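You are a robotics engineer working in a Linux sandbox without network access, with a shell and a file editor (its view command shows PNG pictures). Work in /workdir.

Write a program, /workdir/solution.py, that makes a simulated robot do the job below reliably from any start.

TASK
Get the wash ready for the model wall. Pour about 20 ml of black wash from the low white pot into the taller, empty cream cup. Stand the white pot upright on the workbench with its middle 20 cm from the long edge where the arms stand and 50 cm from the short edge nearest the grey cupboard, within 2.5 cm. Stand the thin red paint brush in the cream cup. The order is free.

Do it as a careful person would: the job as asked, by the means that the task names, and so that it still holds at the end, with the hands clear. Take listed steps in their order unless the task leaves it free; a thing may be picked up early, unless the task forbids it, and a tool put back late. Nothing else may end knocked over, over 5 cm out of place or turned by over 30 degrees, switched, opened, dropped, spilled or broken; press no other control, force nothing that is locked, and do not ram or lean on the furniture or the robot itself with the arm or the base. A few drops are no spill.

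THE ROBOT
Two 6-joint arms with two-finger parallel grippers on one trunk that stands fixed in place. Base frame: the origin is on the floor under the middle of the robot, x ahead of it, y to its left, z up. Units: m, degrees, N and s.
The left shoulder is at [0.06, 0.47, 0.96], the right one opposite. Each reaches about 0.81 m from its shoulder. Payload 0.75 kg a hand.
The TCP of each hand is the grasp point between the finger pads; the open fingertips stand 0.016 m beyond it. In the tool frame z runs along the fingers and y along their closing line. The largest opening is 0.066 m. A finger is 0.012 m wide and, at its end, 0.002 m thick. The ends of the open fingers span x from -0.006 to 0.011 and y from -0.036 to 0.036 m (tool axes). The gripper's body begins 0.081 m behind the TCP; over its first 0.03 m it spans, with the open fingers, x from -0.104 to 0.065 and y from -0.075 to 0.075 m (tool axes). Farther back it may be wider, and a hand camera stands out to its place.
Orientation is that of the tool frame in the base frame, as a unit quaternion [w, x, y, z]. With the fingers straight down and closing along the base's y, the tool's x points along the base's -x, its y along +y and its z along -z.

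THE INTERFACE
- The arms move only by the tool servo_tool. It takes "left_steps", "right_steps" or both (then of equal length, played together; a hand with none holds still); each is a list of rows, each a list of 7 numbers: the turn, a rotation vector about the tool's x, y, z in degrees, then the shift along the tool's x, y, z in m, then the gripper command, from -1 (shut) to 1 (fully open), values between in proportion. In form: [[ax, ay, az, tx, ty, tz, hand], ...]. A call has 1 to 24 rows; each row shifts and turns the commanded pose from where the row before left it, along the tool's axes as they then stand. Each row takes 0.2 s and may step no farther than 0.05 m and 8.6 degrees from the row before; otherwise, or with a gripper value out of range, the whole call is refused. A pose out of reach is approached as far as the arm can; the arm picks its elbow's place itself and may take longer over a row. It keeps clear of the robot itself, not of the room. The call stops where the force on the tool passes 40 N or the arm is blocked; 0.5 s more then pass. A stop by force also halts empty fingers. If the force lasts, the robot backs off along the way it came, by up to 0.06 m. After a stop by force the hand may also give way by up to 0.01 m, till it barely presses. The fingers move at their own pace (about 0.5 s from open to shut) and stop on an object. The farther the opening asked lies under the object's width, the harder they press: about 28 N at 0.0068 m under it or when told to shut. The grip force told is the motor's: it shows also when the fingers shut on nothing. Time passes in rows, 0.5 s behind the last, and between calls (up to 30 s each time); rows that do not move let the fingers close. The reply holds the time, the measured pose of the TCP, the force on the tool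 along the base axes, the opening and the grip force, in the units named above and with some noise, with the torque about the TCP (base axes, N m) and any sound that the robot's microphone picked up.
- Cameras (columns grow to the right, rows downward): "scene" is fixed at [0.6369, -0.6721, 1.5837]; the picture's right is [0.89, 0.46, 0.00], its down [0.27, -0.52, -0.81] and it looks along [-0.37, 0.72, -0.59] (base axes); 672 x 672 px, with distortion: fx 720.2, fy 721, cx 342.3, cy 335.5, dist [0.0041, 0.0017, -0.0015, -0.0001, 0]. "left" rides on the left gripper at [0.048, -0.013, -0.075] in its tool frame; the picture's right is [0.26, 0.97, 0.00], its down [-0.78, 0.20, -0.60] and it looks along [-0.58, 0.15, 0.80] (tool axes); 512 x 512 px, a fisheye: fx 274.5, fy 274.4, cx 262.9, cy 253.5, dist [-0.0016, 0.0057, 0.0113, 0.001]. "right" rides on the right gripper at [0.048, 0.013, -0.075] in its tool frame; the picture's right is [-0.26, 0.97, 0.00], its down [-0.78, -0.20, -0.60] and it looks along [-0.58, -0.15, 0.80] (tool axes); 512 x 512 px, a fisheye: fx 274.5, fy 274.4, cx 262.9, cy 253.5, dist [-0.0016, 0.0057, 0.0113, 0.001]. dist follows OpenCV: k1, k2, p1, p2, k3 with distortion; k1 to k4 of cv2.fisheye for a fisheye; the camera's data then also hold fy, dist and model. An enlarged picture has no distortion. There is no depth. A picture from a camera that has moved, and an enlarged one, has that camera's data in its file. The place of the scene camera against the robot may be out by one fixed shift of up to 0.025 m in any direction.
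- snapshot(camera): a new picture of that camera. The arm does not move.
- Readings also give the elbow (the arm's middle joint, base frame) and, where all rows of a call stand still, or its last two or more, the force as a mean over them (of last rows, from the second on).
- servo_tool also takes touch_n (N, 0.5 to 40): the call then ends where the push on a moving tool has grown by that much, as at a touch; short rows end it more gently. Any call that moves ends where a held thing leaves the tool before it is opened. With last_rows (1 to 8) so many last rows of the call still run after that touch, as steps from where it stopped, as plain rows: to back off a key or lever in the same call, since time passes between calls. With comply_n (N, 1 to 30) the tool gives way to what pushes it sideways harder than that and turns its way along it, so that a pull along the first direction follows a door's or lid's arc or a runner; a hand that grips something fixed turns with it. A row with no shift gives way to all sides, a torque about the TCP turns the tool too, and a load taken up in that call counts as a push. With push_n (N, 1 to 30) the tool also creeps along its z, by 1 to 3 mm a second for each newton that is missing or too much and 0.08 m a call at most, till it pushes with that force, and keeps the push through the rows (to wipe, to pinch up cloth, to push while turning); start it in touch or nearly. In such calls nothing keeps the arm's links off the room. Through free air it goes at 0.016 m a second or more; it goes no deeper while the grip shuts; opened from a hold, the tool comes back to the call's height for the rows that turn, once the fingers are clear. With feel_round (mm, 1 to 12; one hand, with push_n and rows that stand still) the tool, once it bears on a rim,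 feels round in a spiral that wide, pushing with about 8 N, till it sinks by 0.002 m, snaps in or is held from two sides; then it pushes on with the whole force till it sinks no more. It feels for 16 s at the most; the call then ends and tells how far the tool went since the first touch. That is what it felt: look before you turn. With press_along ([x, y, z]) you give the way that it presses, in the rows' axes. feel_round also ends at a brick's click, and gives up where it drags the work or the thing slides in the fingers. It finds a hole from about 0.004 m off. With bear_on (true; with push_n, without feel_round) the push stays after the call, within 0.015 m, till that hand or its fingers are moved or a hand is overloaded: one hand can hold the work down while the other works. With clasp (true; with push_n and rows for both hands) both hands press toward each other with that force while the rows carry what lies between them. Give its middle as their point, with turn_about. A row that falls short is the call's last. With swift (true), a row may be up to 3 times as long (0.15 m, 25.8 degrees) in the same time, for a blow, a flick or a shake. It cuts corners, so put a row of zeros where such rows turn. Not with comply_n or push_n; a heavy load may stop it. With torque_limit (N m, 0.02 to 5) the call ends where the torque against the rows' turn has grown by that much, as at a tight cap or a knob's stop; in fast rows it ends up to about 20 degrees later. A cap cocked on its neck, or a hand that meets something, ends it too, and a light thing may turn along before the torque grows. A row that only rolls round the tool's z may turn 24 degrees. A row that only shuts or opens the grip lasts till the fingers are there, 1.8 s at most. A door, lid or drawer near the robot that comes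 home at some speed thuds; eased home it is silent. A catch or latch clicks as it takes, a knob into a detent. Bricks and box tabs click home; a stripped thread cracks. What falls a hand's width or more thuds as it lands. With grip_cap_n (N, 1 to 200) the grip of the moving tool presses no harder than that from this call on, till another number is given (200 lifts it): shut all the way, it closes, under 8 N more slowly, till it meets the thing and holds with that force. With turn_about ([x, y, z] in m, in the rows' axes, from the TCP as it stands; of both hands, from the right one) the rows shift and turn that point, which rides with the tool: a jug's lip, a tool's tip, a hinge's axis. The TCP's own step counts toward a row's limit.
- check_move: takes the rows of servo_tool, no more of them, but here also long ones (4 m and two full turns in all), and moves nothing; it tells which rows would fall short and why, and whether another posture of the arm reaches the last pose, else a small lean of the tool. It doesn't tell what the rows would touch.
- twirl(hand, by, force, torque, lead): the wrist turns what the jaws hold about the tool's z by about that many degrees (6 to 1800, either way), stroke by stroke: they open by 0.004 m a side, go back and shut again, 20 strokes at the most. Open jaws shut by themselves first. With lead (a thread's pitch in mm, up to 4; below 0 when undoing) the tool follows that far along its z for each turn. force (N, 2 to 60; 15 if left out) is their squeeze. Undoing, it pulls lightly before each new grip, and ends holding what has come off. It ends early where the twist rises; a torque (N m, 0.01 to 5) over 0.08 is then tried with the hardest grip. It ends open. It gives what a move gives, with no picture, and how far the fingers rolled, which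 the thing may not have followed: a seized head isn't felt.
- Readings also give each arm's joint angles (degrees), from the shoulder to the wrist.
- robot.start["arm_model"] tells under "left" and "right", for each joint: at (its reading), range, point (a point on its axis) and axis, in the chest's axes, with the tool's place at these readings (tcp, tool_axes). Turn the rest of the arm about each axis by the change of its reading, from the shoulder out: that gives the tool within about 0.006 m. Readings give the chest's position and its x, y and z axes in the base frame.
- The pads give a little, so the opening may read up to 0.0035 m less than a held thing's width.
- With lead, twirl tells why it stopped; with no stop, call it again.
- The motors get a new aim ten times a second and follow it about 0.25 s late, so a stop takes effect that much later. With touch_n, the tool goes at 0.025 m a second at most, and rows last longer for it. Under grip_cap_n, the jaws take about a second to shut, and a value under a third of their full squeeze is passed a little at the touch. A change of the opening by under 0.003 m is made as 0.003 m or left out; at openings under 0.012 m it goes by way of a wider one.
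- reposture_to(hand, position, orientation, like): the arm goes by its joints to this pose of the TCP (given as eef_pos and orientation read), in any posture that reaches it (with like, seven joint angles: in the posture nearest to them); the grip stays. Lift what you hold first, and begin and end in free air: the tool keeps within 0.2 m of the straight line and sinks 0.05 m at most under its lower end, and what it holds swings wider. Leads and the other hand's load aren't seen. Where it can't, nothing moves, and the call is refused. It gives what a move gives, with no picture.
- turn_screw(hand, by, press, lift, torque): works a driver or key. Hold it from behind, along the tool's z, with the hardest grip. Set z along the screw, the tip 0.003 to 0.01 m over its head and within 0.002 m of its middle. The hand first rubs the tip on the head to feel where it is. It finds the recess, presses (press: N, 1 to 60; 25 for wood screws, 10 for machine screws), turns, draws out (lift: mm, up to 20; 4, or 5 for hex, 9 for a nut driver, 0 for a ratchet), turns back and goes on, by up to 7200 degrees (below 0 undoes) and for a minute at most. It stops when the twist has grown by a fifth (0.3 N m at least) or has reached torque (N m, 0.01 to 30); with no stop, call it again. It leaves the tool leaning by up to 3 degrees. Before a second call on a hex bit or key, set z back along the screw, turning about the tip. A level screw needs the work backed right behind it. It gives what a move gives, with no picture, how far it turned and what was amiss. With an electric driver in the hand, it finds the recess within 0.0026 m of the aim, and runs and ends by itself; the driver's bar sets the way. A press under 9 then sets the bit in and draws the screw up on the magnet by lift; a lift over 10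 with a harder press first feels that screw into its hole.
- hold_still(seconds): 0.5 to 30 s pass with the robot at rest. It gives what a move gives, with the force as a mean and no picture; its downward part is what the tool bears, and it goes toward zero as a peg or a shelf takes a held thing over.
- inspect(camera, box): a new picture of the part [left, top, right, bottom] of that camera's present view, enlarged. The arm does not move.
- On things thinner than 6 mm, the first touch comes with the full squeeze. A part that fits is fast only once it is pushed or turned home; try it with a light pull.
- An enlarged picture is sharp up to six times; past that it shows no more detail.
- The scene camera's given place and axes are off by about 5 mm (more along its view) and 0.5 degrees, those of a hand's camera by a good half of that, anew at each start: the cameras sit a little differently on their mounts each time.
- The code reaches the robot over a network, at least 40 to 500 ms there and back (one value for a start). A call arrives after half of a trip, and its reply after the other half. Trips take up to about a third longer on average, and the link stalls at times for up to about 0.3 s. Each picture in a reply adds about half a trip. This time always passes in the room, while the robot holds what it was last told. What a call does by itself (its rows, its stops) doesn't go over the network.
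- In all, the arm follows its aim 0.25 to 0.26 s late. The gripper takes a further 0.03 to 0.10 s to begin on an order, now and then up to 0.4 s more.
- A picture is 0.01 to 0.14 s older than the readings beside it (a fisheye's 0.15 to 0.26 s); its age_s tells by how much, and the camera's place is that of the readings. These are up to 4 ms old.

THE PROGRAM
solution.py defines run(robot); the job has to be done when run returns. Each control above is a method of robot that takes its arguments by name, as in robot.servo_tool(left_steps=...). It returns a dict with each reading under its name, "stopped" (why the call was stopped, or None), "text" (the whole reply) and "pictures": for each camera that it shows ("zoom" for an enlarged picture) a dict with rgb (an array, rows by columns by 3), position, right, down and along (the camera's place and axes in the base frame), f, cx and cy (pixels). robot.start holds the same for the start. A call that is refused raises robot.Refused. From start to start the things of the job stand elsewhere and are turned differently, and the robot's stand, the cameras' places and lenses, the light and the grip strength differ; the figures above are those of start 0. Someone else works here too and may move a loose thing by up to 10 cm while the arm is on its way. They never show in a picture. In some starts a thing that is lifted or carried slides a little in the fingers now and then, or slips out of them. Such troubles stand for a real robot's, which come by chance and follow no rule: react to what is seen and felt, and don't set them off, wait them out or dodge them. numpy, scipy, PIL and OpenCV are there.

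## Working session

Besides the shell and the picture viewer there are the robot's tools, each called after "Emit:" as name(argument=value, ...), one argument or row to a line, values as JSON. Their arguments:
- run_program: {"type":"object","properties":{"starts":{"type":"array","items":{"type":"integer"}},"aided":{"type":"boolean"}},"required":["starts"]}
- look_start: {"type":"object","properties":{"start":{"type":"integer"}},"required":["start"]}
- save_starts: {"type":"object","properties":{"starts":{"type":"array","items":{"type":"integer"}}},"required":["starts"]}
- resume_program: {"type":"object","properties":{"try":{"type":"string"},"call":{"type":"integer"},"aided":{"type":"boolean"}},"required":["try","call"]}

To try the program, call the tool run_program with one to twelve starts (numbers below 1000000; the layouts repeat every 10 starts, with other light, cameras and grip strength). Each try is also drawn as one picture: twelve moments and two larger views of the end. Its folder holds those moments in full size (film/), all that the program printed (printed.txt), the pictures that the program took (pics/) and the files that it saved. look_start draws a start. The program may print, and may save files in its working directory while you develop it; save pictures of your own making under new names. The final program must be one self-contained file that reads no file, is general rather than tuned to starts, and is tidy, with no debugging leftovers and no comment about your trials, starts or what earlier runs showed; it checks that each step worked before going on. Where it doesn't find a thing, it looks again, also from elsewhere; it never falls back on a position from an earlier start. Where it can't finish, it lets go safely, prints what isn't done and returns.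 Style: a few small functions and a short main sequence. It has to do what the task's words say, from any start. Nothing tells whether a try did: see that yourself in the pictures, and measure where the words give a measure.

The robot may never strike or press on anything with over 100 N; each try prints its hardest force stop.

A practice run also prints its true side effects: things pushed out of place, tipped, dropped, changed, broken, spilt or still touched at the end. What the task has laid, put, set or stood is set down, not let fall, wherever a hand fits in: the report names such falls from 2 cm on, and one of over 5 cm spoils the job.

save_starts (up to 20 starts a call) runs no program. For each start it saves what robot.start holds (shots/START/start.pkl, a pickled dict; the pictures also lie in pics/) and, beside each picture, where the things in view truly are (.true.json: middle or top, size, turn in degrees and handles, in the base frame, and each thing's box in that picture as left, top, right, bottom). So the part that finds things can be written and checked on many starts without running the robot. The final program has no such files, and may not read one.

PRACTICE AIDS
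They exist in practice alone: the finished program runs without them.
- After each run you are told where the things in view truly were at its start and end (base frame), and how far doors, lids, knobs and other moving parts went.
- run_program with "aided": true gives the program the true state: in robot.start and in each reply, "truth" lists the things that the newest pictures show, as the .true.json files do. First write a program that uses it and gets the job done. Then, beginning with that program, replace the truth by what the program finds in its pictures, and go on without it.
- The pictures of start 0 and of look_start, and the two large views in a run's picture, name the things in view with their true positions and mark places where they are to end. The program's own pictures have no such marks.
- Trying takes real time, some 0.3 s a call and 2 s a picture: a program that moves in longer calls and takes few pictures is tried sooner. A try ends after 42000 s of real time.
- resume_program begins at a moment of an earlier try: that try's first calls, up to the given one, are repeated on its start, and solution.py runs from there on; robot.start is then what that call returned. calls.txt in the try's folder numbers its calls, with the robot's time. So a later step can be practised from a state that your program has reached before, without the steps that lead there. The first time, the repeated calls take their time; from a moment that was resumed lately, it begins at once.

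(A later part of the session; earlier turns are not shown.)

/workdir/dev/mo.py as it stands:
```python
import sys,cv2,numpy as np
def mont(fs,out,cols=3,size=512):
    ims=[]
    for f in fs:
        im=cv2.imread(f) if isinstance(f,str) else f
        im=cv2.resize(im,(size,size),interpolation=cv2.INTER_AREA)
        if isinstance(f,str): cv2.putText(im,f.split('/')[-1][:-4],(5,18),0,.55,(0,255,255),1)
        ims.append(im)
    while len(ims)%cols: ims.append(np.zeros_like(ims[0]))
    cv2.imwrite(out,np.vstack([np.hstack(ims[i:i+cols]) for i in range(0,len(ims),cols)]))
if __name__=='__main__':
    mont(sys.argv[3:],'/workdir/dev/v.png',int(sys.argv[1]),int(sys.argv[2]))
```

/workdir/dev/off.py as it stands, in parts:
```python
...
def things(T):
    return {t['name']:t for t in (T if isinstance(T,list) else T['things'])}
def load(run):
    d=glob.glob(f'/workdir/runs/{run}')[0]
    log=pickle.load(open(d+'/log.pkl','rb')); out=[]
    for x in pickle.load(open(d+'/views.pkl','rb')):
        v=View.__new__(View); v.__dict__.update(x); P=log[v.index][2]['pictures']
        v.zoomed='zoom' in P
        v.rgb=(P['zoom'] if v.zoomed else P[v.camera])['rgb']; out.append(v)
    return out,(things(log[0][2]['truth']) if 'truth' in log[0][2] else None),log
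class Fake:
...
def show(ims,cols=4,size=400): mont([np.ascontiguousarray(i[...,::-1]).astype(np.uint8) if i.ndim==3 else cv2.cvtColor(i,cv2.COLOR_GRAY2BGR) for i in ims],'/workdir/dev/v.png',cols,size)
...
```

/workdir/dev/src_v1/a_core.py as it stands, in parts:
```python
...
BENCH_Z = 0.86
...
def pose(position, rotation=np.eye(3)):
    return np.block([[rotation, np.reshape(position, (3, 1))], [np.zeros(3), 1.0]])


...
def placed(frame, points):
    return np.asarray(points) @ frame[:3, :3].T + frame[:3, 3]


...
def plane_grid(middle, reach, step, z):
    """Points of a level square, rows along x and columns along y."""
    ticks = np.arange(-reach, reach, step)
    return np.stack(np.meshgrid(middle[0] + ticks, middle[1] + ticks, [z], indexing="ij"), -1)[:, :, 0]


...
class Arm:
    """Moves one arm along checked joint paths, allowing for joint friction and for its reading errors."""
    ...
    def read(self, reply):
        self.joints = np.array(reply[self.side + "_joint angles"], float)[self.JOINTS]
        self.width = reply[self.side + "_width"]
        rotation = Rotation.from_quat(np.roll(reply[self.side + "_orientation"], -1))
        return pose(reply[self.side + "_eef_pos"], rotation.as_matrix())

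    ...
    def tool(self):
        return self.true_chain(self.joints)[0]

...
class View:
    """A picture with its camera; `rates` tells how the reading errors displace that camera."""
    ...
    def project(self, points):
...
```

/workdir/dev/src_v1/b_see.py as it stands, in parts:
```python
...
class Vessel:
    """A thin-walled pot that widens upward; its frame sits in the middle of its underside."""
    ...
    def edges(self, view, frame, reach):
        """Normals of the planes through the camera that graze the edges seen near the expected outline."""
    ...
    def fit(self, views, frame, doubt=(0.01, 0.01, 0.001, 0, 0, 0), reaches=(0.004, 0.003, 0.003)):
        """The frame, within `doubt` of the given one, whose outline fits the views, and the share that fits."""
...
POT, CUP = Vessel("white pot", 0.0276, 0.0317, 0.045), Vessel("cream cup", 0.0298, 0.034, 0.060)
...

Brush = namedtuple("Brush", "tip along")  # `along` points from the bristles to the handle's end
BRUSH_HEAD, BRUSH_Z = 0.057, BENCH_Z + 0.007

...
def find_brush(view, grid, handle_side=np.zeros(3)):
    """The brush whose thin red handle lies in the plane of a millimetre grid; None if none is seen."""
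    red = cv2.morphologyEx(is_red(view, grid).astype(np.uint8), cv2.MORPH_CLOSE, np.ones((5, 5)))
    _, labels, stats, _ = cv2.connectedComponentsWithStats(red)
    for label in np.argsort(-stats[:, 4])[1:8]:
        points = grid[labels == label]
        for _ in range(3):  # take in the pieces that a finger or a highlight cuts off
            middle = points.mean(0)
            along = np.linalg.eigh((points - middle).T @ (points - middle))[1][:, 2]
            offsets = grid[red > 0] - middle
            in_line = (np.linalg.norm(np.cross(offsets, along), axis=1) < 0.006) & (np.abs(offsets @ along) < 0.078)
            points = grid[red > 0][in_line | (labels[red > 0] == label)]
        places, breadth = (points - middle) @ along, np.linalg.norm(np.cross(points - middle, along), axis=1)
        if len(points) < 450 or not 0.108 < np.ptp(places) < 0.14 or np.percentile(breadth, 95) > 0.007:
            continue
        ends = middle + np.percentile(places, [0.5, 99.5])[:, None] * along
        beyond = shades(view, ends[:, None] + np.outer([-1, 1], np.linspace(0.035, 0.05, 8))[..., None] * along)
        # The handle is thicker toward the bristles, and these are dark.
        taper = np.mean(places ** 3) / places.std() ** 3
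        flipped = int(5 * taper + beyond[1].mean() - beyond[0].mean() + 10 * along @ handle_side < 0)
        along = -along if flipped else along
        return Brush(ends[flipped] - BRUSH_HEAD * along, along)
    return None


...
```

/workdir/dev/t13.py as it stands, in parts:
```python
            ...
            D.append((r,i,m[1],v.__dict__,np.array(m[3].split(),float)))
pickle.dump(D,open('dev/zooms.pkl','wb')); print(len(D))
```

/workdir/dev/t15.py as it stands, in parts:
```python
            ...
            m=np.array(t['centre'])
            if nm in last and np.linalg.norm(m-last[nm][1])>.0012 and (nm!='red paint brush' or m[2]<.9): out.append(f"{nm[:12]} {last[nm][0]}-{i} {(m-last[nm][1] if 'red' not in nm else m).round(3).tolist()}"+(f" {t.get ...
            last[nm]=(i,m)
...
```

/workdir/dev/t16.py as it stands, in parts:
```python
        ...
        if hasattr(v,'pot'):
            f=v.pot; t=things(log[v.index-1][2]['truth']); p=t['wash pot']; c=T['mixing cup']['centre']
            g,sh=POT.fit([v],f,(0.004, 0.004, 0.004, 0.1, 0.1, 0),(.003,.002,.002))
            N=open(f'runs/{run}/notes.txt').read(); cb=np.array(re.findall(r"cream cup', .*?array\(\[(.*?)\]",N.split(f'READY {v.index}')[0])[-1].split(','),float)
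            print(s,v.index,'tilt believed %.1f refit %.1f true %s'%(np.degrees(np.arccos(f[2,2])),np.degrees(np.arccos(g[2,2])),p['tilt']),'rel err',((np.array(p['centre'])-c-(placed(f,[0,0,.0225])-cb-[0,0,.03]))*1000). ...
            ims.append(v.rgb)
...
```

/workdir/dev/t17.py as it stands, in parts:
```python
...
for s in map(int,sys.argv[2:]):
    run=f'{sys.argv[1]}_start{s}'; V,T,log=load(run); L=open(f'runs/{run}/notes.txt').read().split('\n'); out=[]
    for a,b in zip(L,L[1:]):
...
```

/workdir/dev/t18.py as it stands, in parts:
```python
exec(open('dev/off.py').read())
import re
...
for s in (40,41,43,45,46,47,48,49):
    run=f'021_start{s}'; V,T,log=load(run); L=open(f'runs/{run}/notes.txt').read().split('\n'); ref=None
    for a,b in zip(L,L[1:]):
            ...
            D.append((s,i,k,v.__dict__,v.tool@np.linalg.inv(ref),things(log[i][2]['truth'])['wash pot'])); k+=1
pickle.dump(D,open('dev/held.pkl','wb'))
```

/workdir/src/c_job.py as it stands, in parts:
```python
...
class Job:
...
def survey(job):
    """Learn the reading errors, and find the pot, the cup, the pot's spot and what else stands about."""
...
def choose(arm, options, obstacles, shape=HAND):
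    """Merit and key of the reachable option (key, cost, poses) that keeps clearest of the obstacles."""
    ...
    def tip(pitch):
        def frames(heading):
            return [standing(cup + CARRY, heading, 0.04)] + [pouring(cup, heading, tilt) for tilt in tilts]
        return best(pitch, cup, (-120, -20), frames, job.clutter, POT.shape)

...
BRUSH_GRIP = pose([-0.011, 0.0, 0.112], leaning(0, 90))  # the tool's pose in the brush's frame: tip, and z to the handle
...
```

View /workdir/dev/v.png

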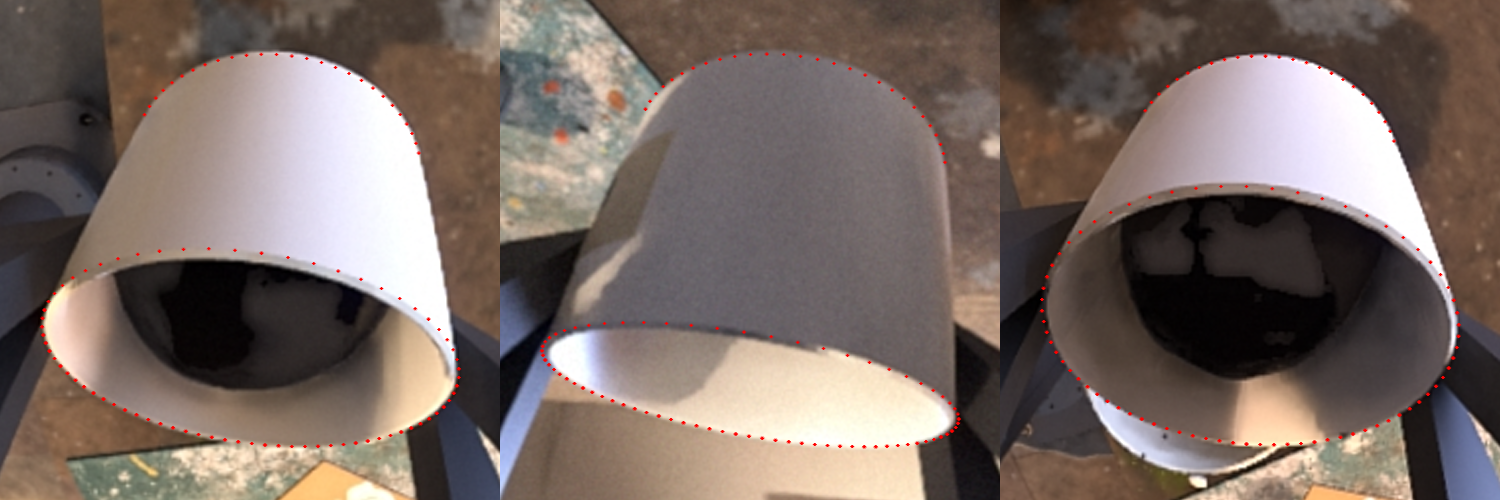

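```bash
cd /workdir && cat > dev/t20.py <<'E'
exec(open('dev/off.py').read())
D=pickle.load(open('dev/held.pkl','rb')); E=[]
for s,i,k,d,f,t in D:
    v=View.__new__(View); v.__dict__.update(d)
    if k in(0,2,4) and s!=47 and (s,i)!=(49,143):
        g,sh=POT.fit([v],f,(0.004,0.004,0.004,0,0,0),(.003,.002,.002)); n=POT.edges(v,g,.002)
        E.append((placed(np.linalg.inv(g),v.position),n@g[:3,:3]))
def miss(rings,x):
    out=[]
    for (e,n),p in zip(E,x.reshape(-1,3)):
        out.append((np.max([r*np.hypot(n[:,0],n[:,1])+z*n[:,2] for r,z in rings],0)+n@(p-e*1000)))
    return np.arcsinh(5*np.concatenate(out))/5
for name,mk,p0 in (('now',lambda p:[(27.69,1),(31.7,45)],[0.]),('2ring',lambda p:[(p[0],p[1]),(p[2],45)],[27.7,1,31.7]),('2ring z0',lambda p:[(p[0],0),(p[1],45)],[27.7,31.7]),
   ('3ring',lambda p:[(p[0],0),(p[1],44),(p[1]-p[2],45)],[27.7,31.7,.5]),('4ring',lambda p:[(p[0]-p[3],0),(p[0],1),(p[1],44),(p[1]-p[2],45)],[27.7,31.7,.5,.5])):
    K=len(p0); r=least_squares(lambda x:np.r_[miss(mk(x[:K]),x[K:]),x[K:]/30],np.r_[p0,np.zeros(3*len(E))],max_nfev=30)
    print(name,r.x[:K].round(2),'cost %.1f'%r.cost,'mad %.3f'%np.median(np.abs(r.fun)),'shift',r.x[K:].reshape(-1,3).mean(0).round(2))
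E
OMP_NUM_THREADS=1 python3 dev/t20.py
```

```text
now [5461.03] cost 77.6 mad 0.160 shift [0.02 0.01 0.02]
2ring [22.76  7.18 25.58] cost 34.0 mad 0.080 shift [-12.95  -2.15   6.21]
2ring z0 [27.05 30.39] cost 37.5 mad 0.089 shift [-1.02 -0.19  0.96]
3ring [27.  30.7  0.6] cost 36.3 mad 0.090 shift [-1.17 -0.21  1.13]
4ring [26.16 30.21  0.75  0.98] cost 35.1 mad 0.077 shift [-3.13 -0.54  1.91]
```

```bash
cd /workdir && cat > dev/t21.py <<'E'
exec(open('dev/off.py').read())
Z=pickle.load(open('dev/zooms.pkl','rb'))
for nm,ves in (('pot',POT),('cup',CUP)):
    E=[];zs=[]
    for r,i,n,d,p in Z:
        if n!=nm or r[:3]!='021' or i>120: continue
        v=View.__new__(View); v.__dict__.update(d); g=pose(p); zs.append(p[2])
        E.append((v.position-p,ves.edges(v,g,.002)))
    def miss(rings,x):
        out=[(np.max([r*np.hypot(n[:,0],n[:,1])+z*n[:,2] for r,z in rings],0)+n@(p-e*1000)) for (e,n),p in zip(E,x.reshape(-1,3))]
        return np.arcsinh(5*np.concatenate(out))/5
    H=ves.height*1000
    for mk,p0 in ((lambda p:[(ves.foot*1000+.08,1),(ves.rim*1000,H)],[0]),(lambda p:[(p[0],0),(p[1],H)],[ves.foot*1000,ves.rim*1000])):
        K=len(p0); r=least_squares(lambda x:np.r_[miss(mk(x[:K]),x[K:]),x[K:]/30],np.r_[p0,np.zeros(3*len(E))],max_nfev=30)
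        print(nm,len(E),r.x[:K].round(2),'cost %.1f'%r.cost,'mad %.3f'%np.median(np.abs(r.fun)),'shift',r.x[K:].reshape(-1,3).mean(0).round(2),'z',np.mean(zs))
E
OMP_NUM_THREADS=1 python3 dev/t21.py
```

```text
pot 17 [21.06] cost 6.2 mad 0.029 shift [-0.02  0.   -0.  ] z 0.8602352941176471
pot 17 [28.81 32.94] cost 4.7 mad 0.043 shift [ 3.8  -1.35 -5.48] z 0.8602352941176471
cup 17 [-126.94] cost 7.3 mad 0.023 shift [ 0.04 -0.03 -0.06] z 0.8595235294117647
cup 17 [30.65 34.89] cost 6.1 mad 0.054 shift [ 2.27 -1.6  -3.72] z 0.8595235294117647
```

```bash
cd /workdir && cat > dev/t22.py <<'E'
exec(open('dev/off.py').read())
import copy
D=pickle.load(open('dev/held.pkl','rb'))
def var(sc=(1,1,1),foot=.0276,rim=.0317):
    p=Vessel('p',foot,rim,.045); p.shape=p.shape*sc; return p
def bias(ves,v,f):
    g=f
    for _ in range(3): g,sh=ves.fit([v],g,(0.004,0.004,0.004,.1,.1,0),(.003,.0015,.002,.002))
    z=f[:3,:3].T@g[:3,2]; return np.degrees(z[0]),np.degrees(z[1]),sh,*(1000*(placed(np.linalg.inv(f)@g,[0,0,.035])-[0,0,.035]))
R=[]
for s,i,k,d,f,t in D:
    if k==0:
        V,T,log=load(f'021_start{s}'); v=[v for v in V if v.index<i][-1]; R.append(bias(POT,v,f))
print('before grip',np.median(R,0).round(2),np.std(R,0).round(2))
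for name,ves in (('now',POT),('small',var(foot=.027,rim=.0304)),('y.97',var((1,.97,1))),('y.95',var((1,.95,1))),('y.97x1.02',var((1.02,.97,1)))):
    R=[]
    for s,i,k,d,f,t in D:
        if k in(1,3,4) and s!=47:
            v=View.__new__(View); v.__dict__.update(d); R.append(bias(ves,v,f))
    print(name,np.median(R,0).round(2),np.std(R,0).round(2))
E
OMP_NUM_THREADS=1 python3 dev/t22.py
```

```text
before grip [-1.51 -0.33  0.94 -2.11 -0.56  0.56] [0.64 0.5  0.05 0.56 1.31 0.77]
now [-2.47 -0.31  0.89 -1.17 -0.14 -0.15] [0.91 0.29 0.05 0.64 0.52 0.98]
small [-1.64 -0.42  0.97 -2.77 -0.41  1.28] [1.53 0.33 0.05 0.51 0.55 1.06]
y.97 [-0.99 -0.52  0.97 -1.89 -0.38  0.87] [1.54 0.3  0.06 0.58 0.54 1.07]
y.95 [-1.35 -0.69  0.96 -2.59 -0.62  1.34] [2.01 0.49 0.06 0.57 0.56 1.04]
y.97x1.02 [-0.54 -0.54  0.97 -1.32 -0.42  0.71] [1.65 0.31 0.06 0.59 0.55 1.08]
```

```bash
cd /workdir && cat > dev/t23.py <<'E'
exec(open('dev/off.py').read())
D=pickle.load(open('dev/held.pkl','rb')); ims=[]
for s,i,k,d,f,t in D:
    v=View.__new__(View); v.__dict__.update(d)
    if (k in(0,3,4,6) and (s,i>125) in((40,0),(43,1),(46,0),(49,0),(47,1)) and (s!=43 or i<160)):
        px=v.project(placed(f,POT.shape)); m=((px.max(0)+px.min(0))/2).astype(int); ims.append(v.rgb[m[1]-130:m[1]+130,m[0]-130:m[0]+130])
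show(ims,4,300)
E
python3 dev/t23.py; grep -h "< track_brush" runs/021_start*/notes.txt | cut -c19-90
```

```text
 [ 0.001   0.     -0.0097 -0.      0.2981 -0.    ]
 [ 0.0038 -0.     -0.011  -0.      0.2921 -0.    ]
 [-0.004  -0.      0.0078 -0.     -0.011   0.    ]
 [-0.0038  0.      0.0085 -0.     -0.0153  0.    ]
 [-0.0018  0.     -0.0071  0.     -0.0068 -0.    ]
 [-0.0023  0.     -0.009  -0.     -0.0094  0.    ]
 [ 0.0005  0.     -0.0053 -0.     -0.0243  0.    ]
 [ 0.0005  0.     -0.0043 -0.     -0.03    0.    ]
 [-0.002  -0.     -0.0021 -0.     -0.0044 -0.    ]
 [-0.0016  0.     -0.0037  0.     -0.0042  0.    ]
 [-0.0014 -0.      0.0039  0.     -0.0089  0.    ]
 [-0.0017  0.      0.0052  0.     -0.0151 -0.    ]
 [-0.0044  0.      0.0055  0.     -0.0189  0.    ]
 [-0.0053  0.      0.01    0.     -0.0219  0.    ]
 [ 0.0009  0.     -0.0009 -0.     -0.0165  0.    ]
 [ 0.0012 -0.     -0.0029 -0.     -0.0248 -0.    ]
 [ 0.0022 -0.     -0.0171  0.      0.002   0.    ]
 [ 0.0002  0.     -0.0209  0.      0.0084  0.    ]
 [-0.0026  0.      0.0178  0.     -0.0183  0.    ]
 [-0.0026  0.      0.0202  0.     -0.0189 -0.    ]
```

View /workdir/dev/v.png

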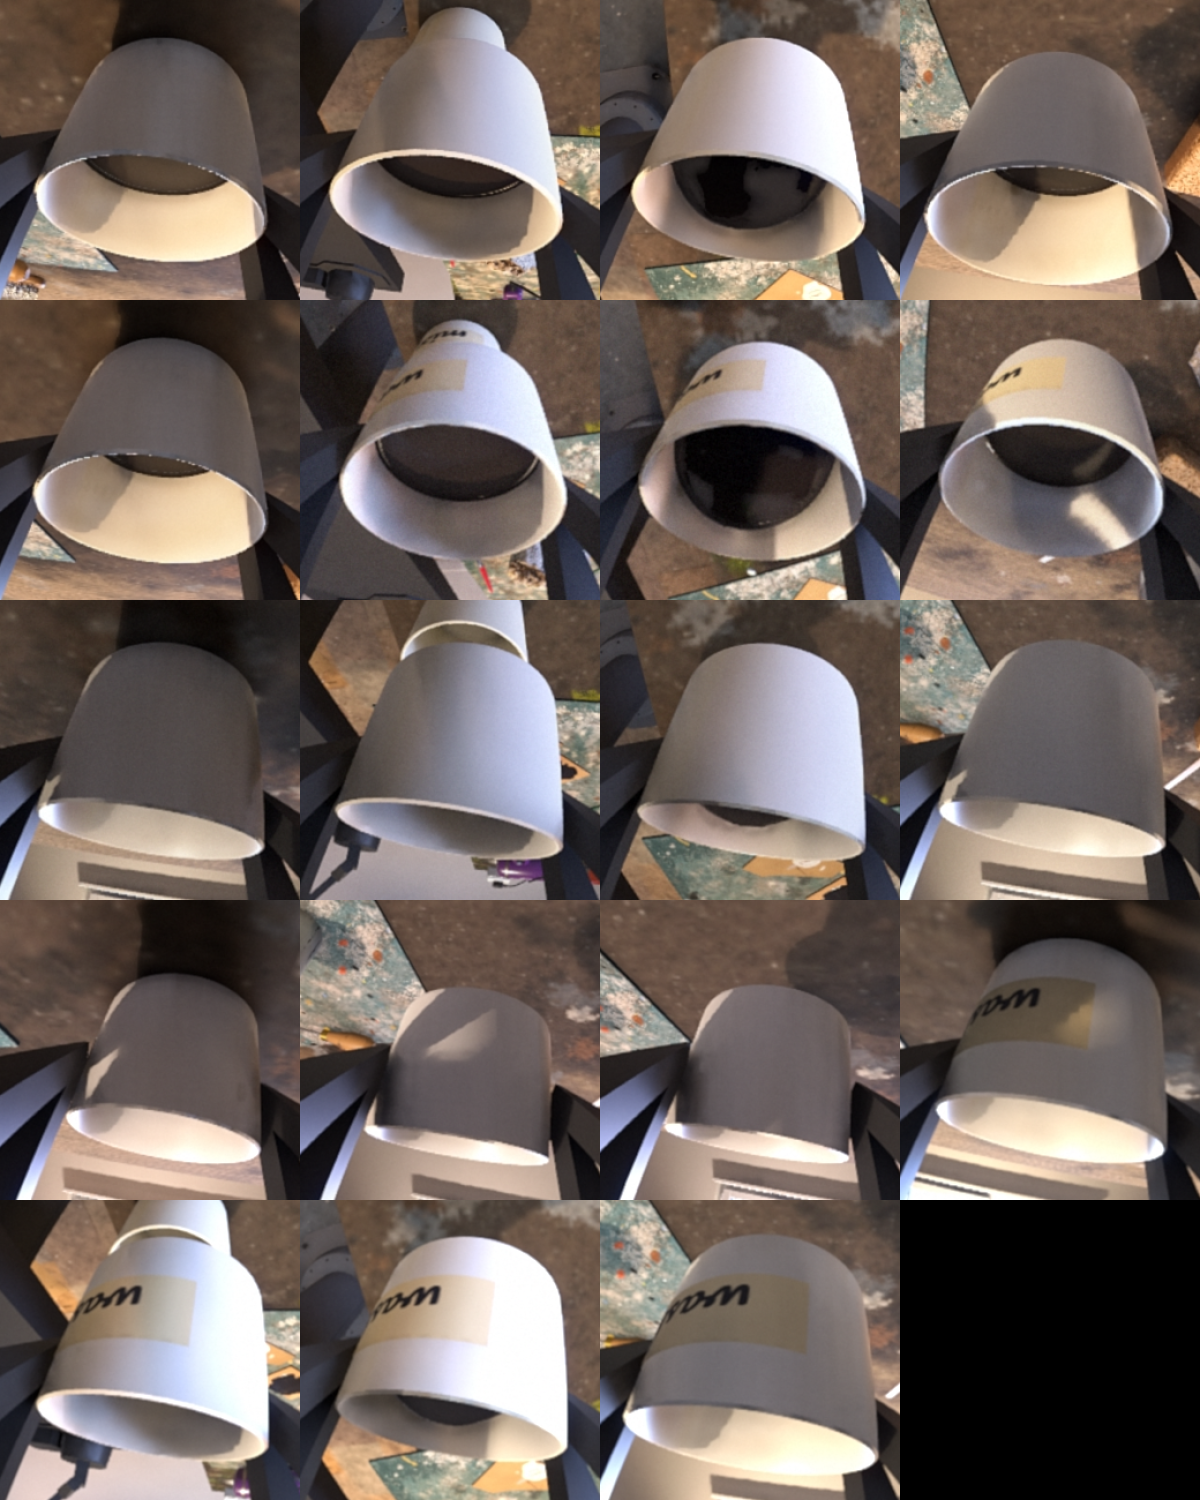

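```bash
cd /workdir && cat > dev/t24.py <<'E'
exec(open('dev/off.py').read())
import re
ims=[]
for s in map(int,sys.argv[2:]):
    run=f'{sys.argv[1]}_start{s}'; V,T,log=load(run); N=open(f'runs/{run}/notes.txt').read()
    key=re.findall(r'< choose.*',N)[-1]
    for j,seg in enumerate(N.split('> track_brush')[1:]):
        b=re.search(r'tip=array\(\[(.*?)\]\), along=array\(\[(.*?)\]',seg); tip,al=(np.array(x.split(','),float) for x in b.groups())
        m=re.search(r'fit cream cup (\d+) \[(.*?)\]',seg); i=int(m[1])-1; v=[v for v in V if v.index==i][0]; t=things(log[i][2]['truth']); cb=np.array(m[2].split(),float)
        B=t['red paint brush']
        print(s,i,v.camera,'centre err',((tip+.09*al-B['centre'])*1000).round(0),'tipz %.3f true %.3f'%(tip[2],B['foot_top_z'][0]),'cup err',((cb-t['mixing cup']['centre']+[0,0,.03])*1000).round(0),'cam',(v.position-tip-.1*al).round(2), re.sub(r'np.float64|[()]|(?<=\.\d\d\d)\d+','',key[14:]) if j==0 else '')
        if j==1:
            im=v.rgb.copy()
            for p in v.project(tip+np.outer([0,.057,.112,.18],al)): cv2.circle(im,tuple(p.astype(int).tolist()),3,(0,255,0),1)
            ims.append(im[90:470,60:440])
show(ims,5,320)
E
python3 dev/t24.py 021 40 41 42 43 44 45 46 47 48 49
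```

```text
40 205 left centre err [-22.  12.   9.] tipz 0.999 true 0.989 cup err [-6.  5.  1.] cam [-0.14  0.08  0.07] 0.015, 75.345, 0, 30
40 211 left centre err [-16.  11.   8.] tipz 0.946 true 0.938 cup err [-6.  5.  1.] cam [-0.14  0.08  0.12] 
41 169 left centre err [  4.  -1. -10.] tipz 0.974 true 0.983 cup err [ 1.  2. -2.] cam [-0.14  0.07  0.09] 0.025, 52.443, 8, -30
41 175 left centre err [  3.  -1. -11.] tipz 0.944 true 0.954 cup err [ 2.  2. -2.] cam [-0.14  0.07  0.12] 
42 241 left centre err [-8.  5. -0.] tipz 0.988 true 0.989 cup err [-2.  3. -1.] cam [-0.12  0.08  0.07] 0.025, 49.125, 0, -30
42 247 left centre err [-7.  5. -0.] tipz 0.941 true 0.941 cup err [-2.  3. -1.] cam [-0.13  0.09  0.11] 
43 270 left centre err [-3.  2.  0.] tipz 0.989 true 0.988 cup err [3. 0. 1.] cam [-0.13  0.09  0.08] 0.025, 76.240, 8, 30
43 274 left centre err [-3.  3.  2.] tipz 0.939 true 0.937 cup err [3. 0. 1.] cam [-0.13  0.09  0.13] 
44 307 left centre err [-6.  6. -1.] tipz 0.992 true 0.993 cup err [-3.  5.  1.] cam [-0.14  0.08  0.07] 0.025, 53.129, 8, -30
44 313 left centre err [-5.  5. -1.] tipz 0.946 true 0.947 cup err [-3.  5.  1.] cam [-0.14  0.08  0.12] 
45 216 left centre err [ 2. -5. -8.] tipz 0.979 true 0.987 cup err [-1. -0. -0.] cam [-0.11  0.09  0.08] 0.025, 72.906, 8, 30
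45 222 left centre err [  2.  -5. -10.] tipz 0.938 true 0.948 cup err [-1. -0. -0.] cam [-0.12  0.1   0.12] 
46 143 left centre err [  4.  -7. -12.] tipz 0.980 true 0.992 cup err [-4.  0.  1.] cam [-0.13  0.07  0.08] 0.025, 51.799, 8, -30
46 149 left centre err [  5.  -7. -17.] tipz 0.932 true 0.948 cup err [-4.  0.  1.] cam [-0.14  0.08  0.13] 
47 281 left centre err [-3.  4.  1.] tipz 0.994 true 0.993 cup err [ 4.  2. -0.] cam [-0.13  0.1   0.07] 0.025, 51.210, 8, -30
47 287 left centre err [-4.  5.  4.] tipz 0.940 true 0.936 cup err [ 4.  2. -1.] cam [-0.13  0.09  0.12] 
48 173 left centre err [-11.   4.   3.] tipz 0.996 true 0.993 cup err [-4.  2.  1.] cam [-0.13  0.08  0.07] 0.023, 83.114, 0, -30
48 179 left centre err [-13.   7.   7.] tipz 0.941 true 0.934 cup err [-3.  2.  1.] cam [-0.14  0.08  0.12] 
49 243 left centre err [ 11.  -8. -14.] tipz 0.970 true 0.984 cup err [-2.  2.  4.] cam [-0.12  0.08  0.09] 0.025, 50.731, 8, -30
49 249 left centre err [ 11.  -7. -17.] tipz 0.939 true 0.955 cup err [-2.  3.  3.] cam [-0.14  0.09  0.12] 
```

View /workdir/dev/v.png

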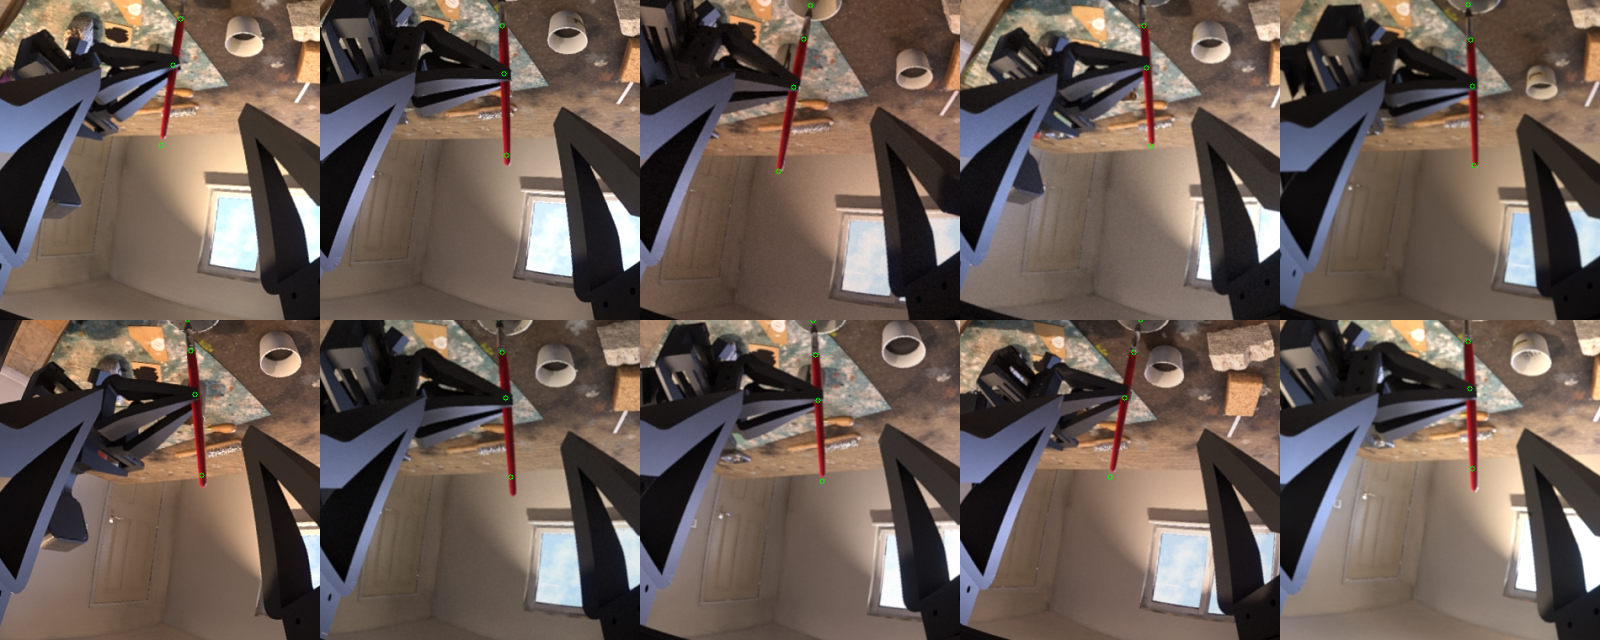

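```bash
cd /workdir && python3 - <<'E'
p='src/b_see.py'; s=open(p).read()
s=s.replace('''Brush = namedtuple("Brush", "tip along")  # `along` points from the bristles to the handle's end
BRUSH_HEAD, BRUSH_Z = 0.057, BENCH_Z + 0.007''','''Brush = namedtuple("Brush", "tip along handle")  # the bristles' tip, the way from there up the handle, the handle's length
BRUSH_HEAD, BRUSH_HANDLE, BRUSH_Z = 0.057, 0.122, BENCH_Z + 0.007''')
s=s.replace("return Brush(ends[flipped] - BRUSH_HEAD * along, along)","return Brush(ends[flipped] - BRUSH_HEAD * along, along, np.linalg.norm(ends[1] - ends[0]))")
open(p,'w').write(s)
E
cat > dev/t25.py <<'E'
exec(open('dev/off.py').read())
import re
for s in map(int,sys.argv[2:]):
    run=f'{sys.argv[1]}_start{s}'; V,T,log=load(run); N=open(f'runs/{run}/notes.txt').read()
    err=np.array(re.search(r'< survey.*?\], array\(\[(.*?)\]',N.replace('\n',' ').split('> inspect')[0].replace('])], array','], array'))[1].split(',')[-48:],float)
    arm=Arm(Fake(log),'right'); arm.errors=err[21:42]
    for j,seg in enumerate(N.split('> track_brush')[1:]):
        m=re.search(r'fit cream cup (\d+) \[(.*?)\]',seg); i=int(m[1])-1; v=[v for v in V if v.index==i][0]; t=things(log[i][2]['truth']); cb=np.array(m[2].split(),float)
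        arm.read(log[i-1][2]); B=t['red paint brush']
        grid = placed(arm.tool, plane_grid((0, 0), 0.13, 0.001, 0.0)[..., [0, 2, 1]])
        b=find_brush(v,grid,-arm.tool[:3,0]); k=.122/b.handle
        tip=v.position+(b.tip+.057*b.along-v.position)*k-.057*b.along
        ce=cb-t['mixing cup']['centre']+[0,0,.03]
        print(s,i,'len %.4f'%b.handle,'rel err',((tip+.09*b.along-B['centre']-ce)*1000).round(0),'tilt %.1f true %s yaw %s'%(np.degrees(np.arccos(b.along[2])),B['tilt'],B['yaw']), 'arm err', ((placed(arm.tool@np.linalg.inv(BRUSH_GRIP),[0,0,.09])-B['centre'])*1000).round())
E
python3 dev/t25.py 021 40 41 42 43 44 45 46 47 48 49
```

```text
40 205 len 0.1129 rel err [-5.  2. -1.] tilt 16.0 true 105 yaw 73.0 arm err [-23.  10.  -4.]
40 211 len 0.1162 rel err [-3.  2. -1.] tilt 0.1 true 89 yaw -68.0 arm err [-17.   8.  -5.]
41 169 len 0.1280 rel err [-4.  1. -2.] tilt 7.9 true 82 yaw -127.0 arm err [ 2. -3. -1.]
41 175 len 0.1278 rel err [-4.  1. -1.] tilt 7.5 true 82 yaw -123.0 arm err [ 2. -3. -2.]
42 241 len 0.1200 rel err [-4.  1. -1.] tilt 1.0 true 89 yaw -93.0 arm err [-9.  3. -7.]
42 247 len 0.1212 rel err [-4.  2. -0.] tilt 0.4 true 89 yaw -89.0 arm err [-8.  3. -9.]
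43 270 len 0.1200 rel err [-3.  1. -3.] tilt 9.8 true 80 yaw -104.0 arm err [-3.  3. -5.]
43 274 len 0.1204 rel err [-4.  1. -1.] tilt 8.4 true 81 yaw -103.0 arm err [-3.  3. -2.]
44 307 len 0.1210 rel err [-2.  0. -3.] tilt 7.1 true 82 yaw -116.0 arm err [-7.  4. -2.]
44 313 len 0.1224 rel err [-3.  1. -2.] tilt 7.4 true 82 yaw -122.0 arm err [-7.  4. -4.]
45 216 len 0.1290 rel err [-3.  0. -1.] tilt 9.1 true 80 yaw -108.0 arm err [ 2. -6. -4.]
45 222 len 0.1294 rel err [-3.  1. -0.] tilt 8.4 true 81 yaw -103.0 arm err [ 2. -6. -4.]
46 143 len 0.1328 rel err [-2. -1. -3.] tilt 8.8 true 81 yaw -128.0 arm err [ 2. -9. -6.]
46 149 len 0.1354 rel err [-4.  1. -1.] tilt 8.2 true 81 yaw -133.0 arm err [ 3. -9. -6.]
47 281 len 0.1183 rel err [-3. -1. -2.] tilt 6.9 true 82 yaw -124.0 arm err [-2.  5.  0.]
47 287 len 0.1187 rel err [-4.  1.  0.] tilt 8.3 true 81 yaw -125.0 arm err [-3.  6.  1.]
48 173 len 0.1179 rel err [-3. -0. -2.] tilt 0.7 true 88 yaw -87.0 arm err [-11.   6. -14.]
48 179 len 0.1170 rel err [-4.  2. -1.] tilt 0.2 true 89 yaw -87.0 arm err [-13.   7. -14.]
49 243 len 0.1356 rel err [ 1. -1. -5.] tilt 9.3 true 80 yaw -124.0 arm err [12. -7.  4.]
49 249 len 0.1374 rel err [-2.  2. -2.] tilt 8.3 true 81 yaw -125.0 arm err [12. -6.  3.]
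```

```bash
cd /workdir && for s in 40 41 42 43 44 45 46 47 48 49; do echo -n "$s "; grep -m1 -B32 "< plan_pot" runs/021_start$s/notes.txt | grep "^<" | python3 -c "
import sys,re
L=[re.findall(r'-?\d+\.\d*(?:e-\d+)?|-inf',l.split('s ',1)[1].replace('float64','')) for l in sys.stdin if 'choose' in l or 'plan_pot' in l]
print([round(float(x)) for x in L[-1][:4]],' '.join(('| ' if i%3==0 else '')+('%d@%d'%(float(l[0])*1000,float(l[1])) if len(l)>1 else 'X') for i,l in enumerate(L[:-1])))"; done; grep -A12 "mv 6[4-9] " runs/021_start45/notes.txt | head -14 | cut -c1-110; grep -B2 -A3 "err \[.*" runs/021_start49/notes.txt | tail -12 | cut -c1-180; cat > dev/t26.py <<'E'
exec(open('dev/off.py').read())
V,T,log=load('021_start45'); print(T['small model wall'])
show([v.rgb for v in V if 58<v.index<75][:4],4,400)
E
python3 dev/t26.py
```

```text
40 [30, -17, -14, -107] | 18@2 6@-13 30@-107 | 16@2 4@-13 30@-107 | 11@-17 4@-13 30@-107 | 2@-17 1@-13 30@-107 | 0@-7 -2@-3 26@-107
41 [30, -1, -14, -107] | X 27@-4 30@-107 | X 25@5 30@-107 | 7@-1 14@-14 30@-107 | 6@8 2@-24 30@-107 | 6@8 -2@5 27@-127
42 [30, 2, -24, -107] | X 23@-64 30@-107 | X 17@-24 30@-107 | 12@1 16@-24 30@-107 | 2@1 7@-24 30@-107 | 0@11 -3@5 30@-107
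43 [40, -22, -22, -116] | X 22@-1 30@-116 | X 22@8 30@-116 | X 10@-11 30@-116 | 4@-21 2@-21 30@-116 | 8@8 0@-11 26@-116
44 [40, -4, -22, -112] | X 18@-81 30@-111 | X 13@-71 30@-111 | X 5@-51 30@-111 | 3@-4 0@-21 30@-111 | 3@-4 -3@-11 30@-111
45 [20, -35, 14, -122] | 0@-34 22@3 30@-122 | 0@-34 21@13 30@-122 | 0@5 10@-16 30@-122 | -1@5 2@-26 30@-122 | -2@5 -1@-6 28@-132
46 [40, -21, -19, -110] | X 21@0 30@-110 | X 21@10 30@-110 | X 10@-19 30@-110 | 2@-20 0@-19 30@-110 | -2@-10 -1@0 26@-110
47 [40, -4, -21, -116] | X 24@8 30@-116 | X 20@18 30@-116 | X 10@-21 30@-116 | 11@-4 4@-21 30@-116 | 11@-4 -2@-11 30@-116
48 [30, -27, -9, -156] | X 20@11 14@-155 | X 19@11 15@-155 | 3@-26 10@-8 15@-155 | 1@-26 3@-28 16@-155 | -1@3 -3@1 12@-145
49 [40, 0, -23, -115] | X X 30@-115 | X 21@6 30@-115 | X 9@-23 30@-115 | 9@0 1@-23 30@-115 | 11@9 -1@-13 26@-105
 mv 64 left 177.2 [0.466 0.184 0.903] err [ 0.5 -4.7  7. ] [-0.6 -1.  -0.8] q [36. 19. 97. -2. 42. -2.] dq [ 0
 mv 65 left 178.3 [0.465 0.184 0.903] err [ 0.1 -4.7  6.9] [-0.6 -1.  -1.1] q [36. 19. 97. -2. 42. -2.] dq [ 0
   fit white pot 66 [0.4903 0.1715 0.8603] 0.97
 mv 67 left 181.1 [0.481 0.184 0.901] err [5.4 2.1 5.4] [-0.5 -0.2  0.7] q [35. 22. 93. -1. 44. -1.] dq [-0.6 
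 mv 68 left 182.2 [0.473 0.178 0.893] err [-3.  -3.3 -1.9] [-0.2  0.2  0.1] q [36. 22. 94. -2. 44. -1.] dq [ 0
 mv 69 left 183.3 [0.476 0.186 0.893] err [ 0.5  3.9 -2.4] [0.3 0.4 0.1] q [35. 22. 94. -2. 44. -2.] dq [-0.4 
 mv 70 left 184.5 [0.477 0.185 0.896] err [1.5 3.5 0.5] [-0.1  0.1  0.8] q [35. 22. 94. -2. 44. -1.] dq [-0.4 
   fit white pot 71 [0.4923 0.1724 0.8602] 0.99
 mv 72 left 188.2 [0.492 0.173 0.888] err [-1.6  1.8 -7.4] [0.4 0.9 0.4] q [35. 26. 88. -2. 46. -1.] dq [-0.1 
> track_pot
   fit white pot 74 [0.4943 0.172  0.8594] 0.97
   fit white pot 74 [0.4943 0.172  0.8594] 0.97
< track_pot 0.2s (array([-1.6624, -0.3974, 28.7104]), array([ -0.5, -17.3,   0.1]), 'tilt', np.float64(1.4))
 mv 75 left 192.9 [0.49  0.173 0.909] err [-0.9  0.4 -0.1] [0.2 0.2 0.2] q [35. 25. 85. -1. 52. -2.] dq [ 0.1 
> brush_stands
< brush_stands 0.1s True
 mv 262 left 540.9 [0.327 0.177 1.132] err [-8.  -1.1  5. ] [-2.2 -3.1  0.3] q [ 51. -19. 105.  -8.  50.   3.] dq [ 2.1 -2.7  3.1 -3.  -3.9  3.3] w 0.066
 mv 263 left 545.5 [0.27  0.403 1.133] err [-9.6  3.7 -6.7] [-3.8 -5.  -1. ] q [-30. -39. 125.  54.  94. -98.] dq [-6.9 -2.2  5.4  5.5  2.4 -9.2] w 0.066
 mv 264 left 546.6 [0.267 0.402 1.14 ] err [-3.5 -0.5  6.6] [-1.5 -1.6 -1.3] q [ -32.  -39.  125.   56.   96. -100.] dq [-1.8 -0.1 -0.1  2.   2.3 -2. ] w 0.066
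 mv 265 left 548.1 [0.278 0.397 1.148] err [-1.5 -2.6  8.4] [-0.2 -0.6 -1.6] q [-23. -36. 118.  49.  93. -89.] dq [ 0.3  0.3 -1.6  0.5  1.4 -0.2] w 0.066
 mv 267 right 550.9 [ 0.271 -0.407  1.138] err [-4.8 -1.9 -0.7] [ 0.4  1.3 -0. ] q [-27. -35. 120.  51.  99. -84.] dq [-1.1 -0.1  0.1 -0.1  1.7  0.3] w 0.0502
 mv 268 right 551.9 [ 0.274 -0.403  1.141] err [-5.6 -3.7  0.6] [0.3 1.4 0.2] q [-26. -35. 120.  52.  98. -85.] dq [-1.7  0.  -0.3 -0.1  2.5  0.1] w 0.0502
 mv 270 left 554.8 [0.278 0.395 1.153] err [-0.5 -1.4  5.3] [ 0.3 -0.4 -0.5] q [-22. -36. 117.  49.  94. -89.] dq [ 0.5  0.  -1.1 -0.1  0.4  0.5] w 0.066
 mv 271 left 555.8 [0.279 0.399 1.145] err [-1.  -0.7  5. ] [ 0.3 -0.7 -0.9] q [-23. -36. 119.  48.  92. -89.] dq [ 0.1 -0.  -1.   0.   0.7 -0.3] w 0.066
 mv 273 right 558.4 [ 0.276 -0.404  1.14 ] err [ 0.5 -1.2 -0.5] [-0.  -0.  -0.3] q [-26. -35. 120.  52.  97. -85.] dq [-0.3  0.   0.1  0.  -0.1 -0.1] w 0.066
 mv 274 right 559.5 [ 0.279 -0.402  1.141] err [-0.6 -2.4  1. ] [-0.1 -0.  -0.3] q [-26. -35. 120.  52.  96. -85.] dq [-0.8 -0.1 -0.2 -0.   0.5 -0.1] w 0.066
{'name': 'small model wall', 'centre': [0.47, 0.28, 0.889], 'size': [0.096, 0.032, 0.058], 'yaw': -84.0, 'tilt': 0, 'foot_top_z': [0.86, 0.918]}
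```

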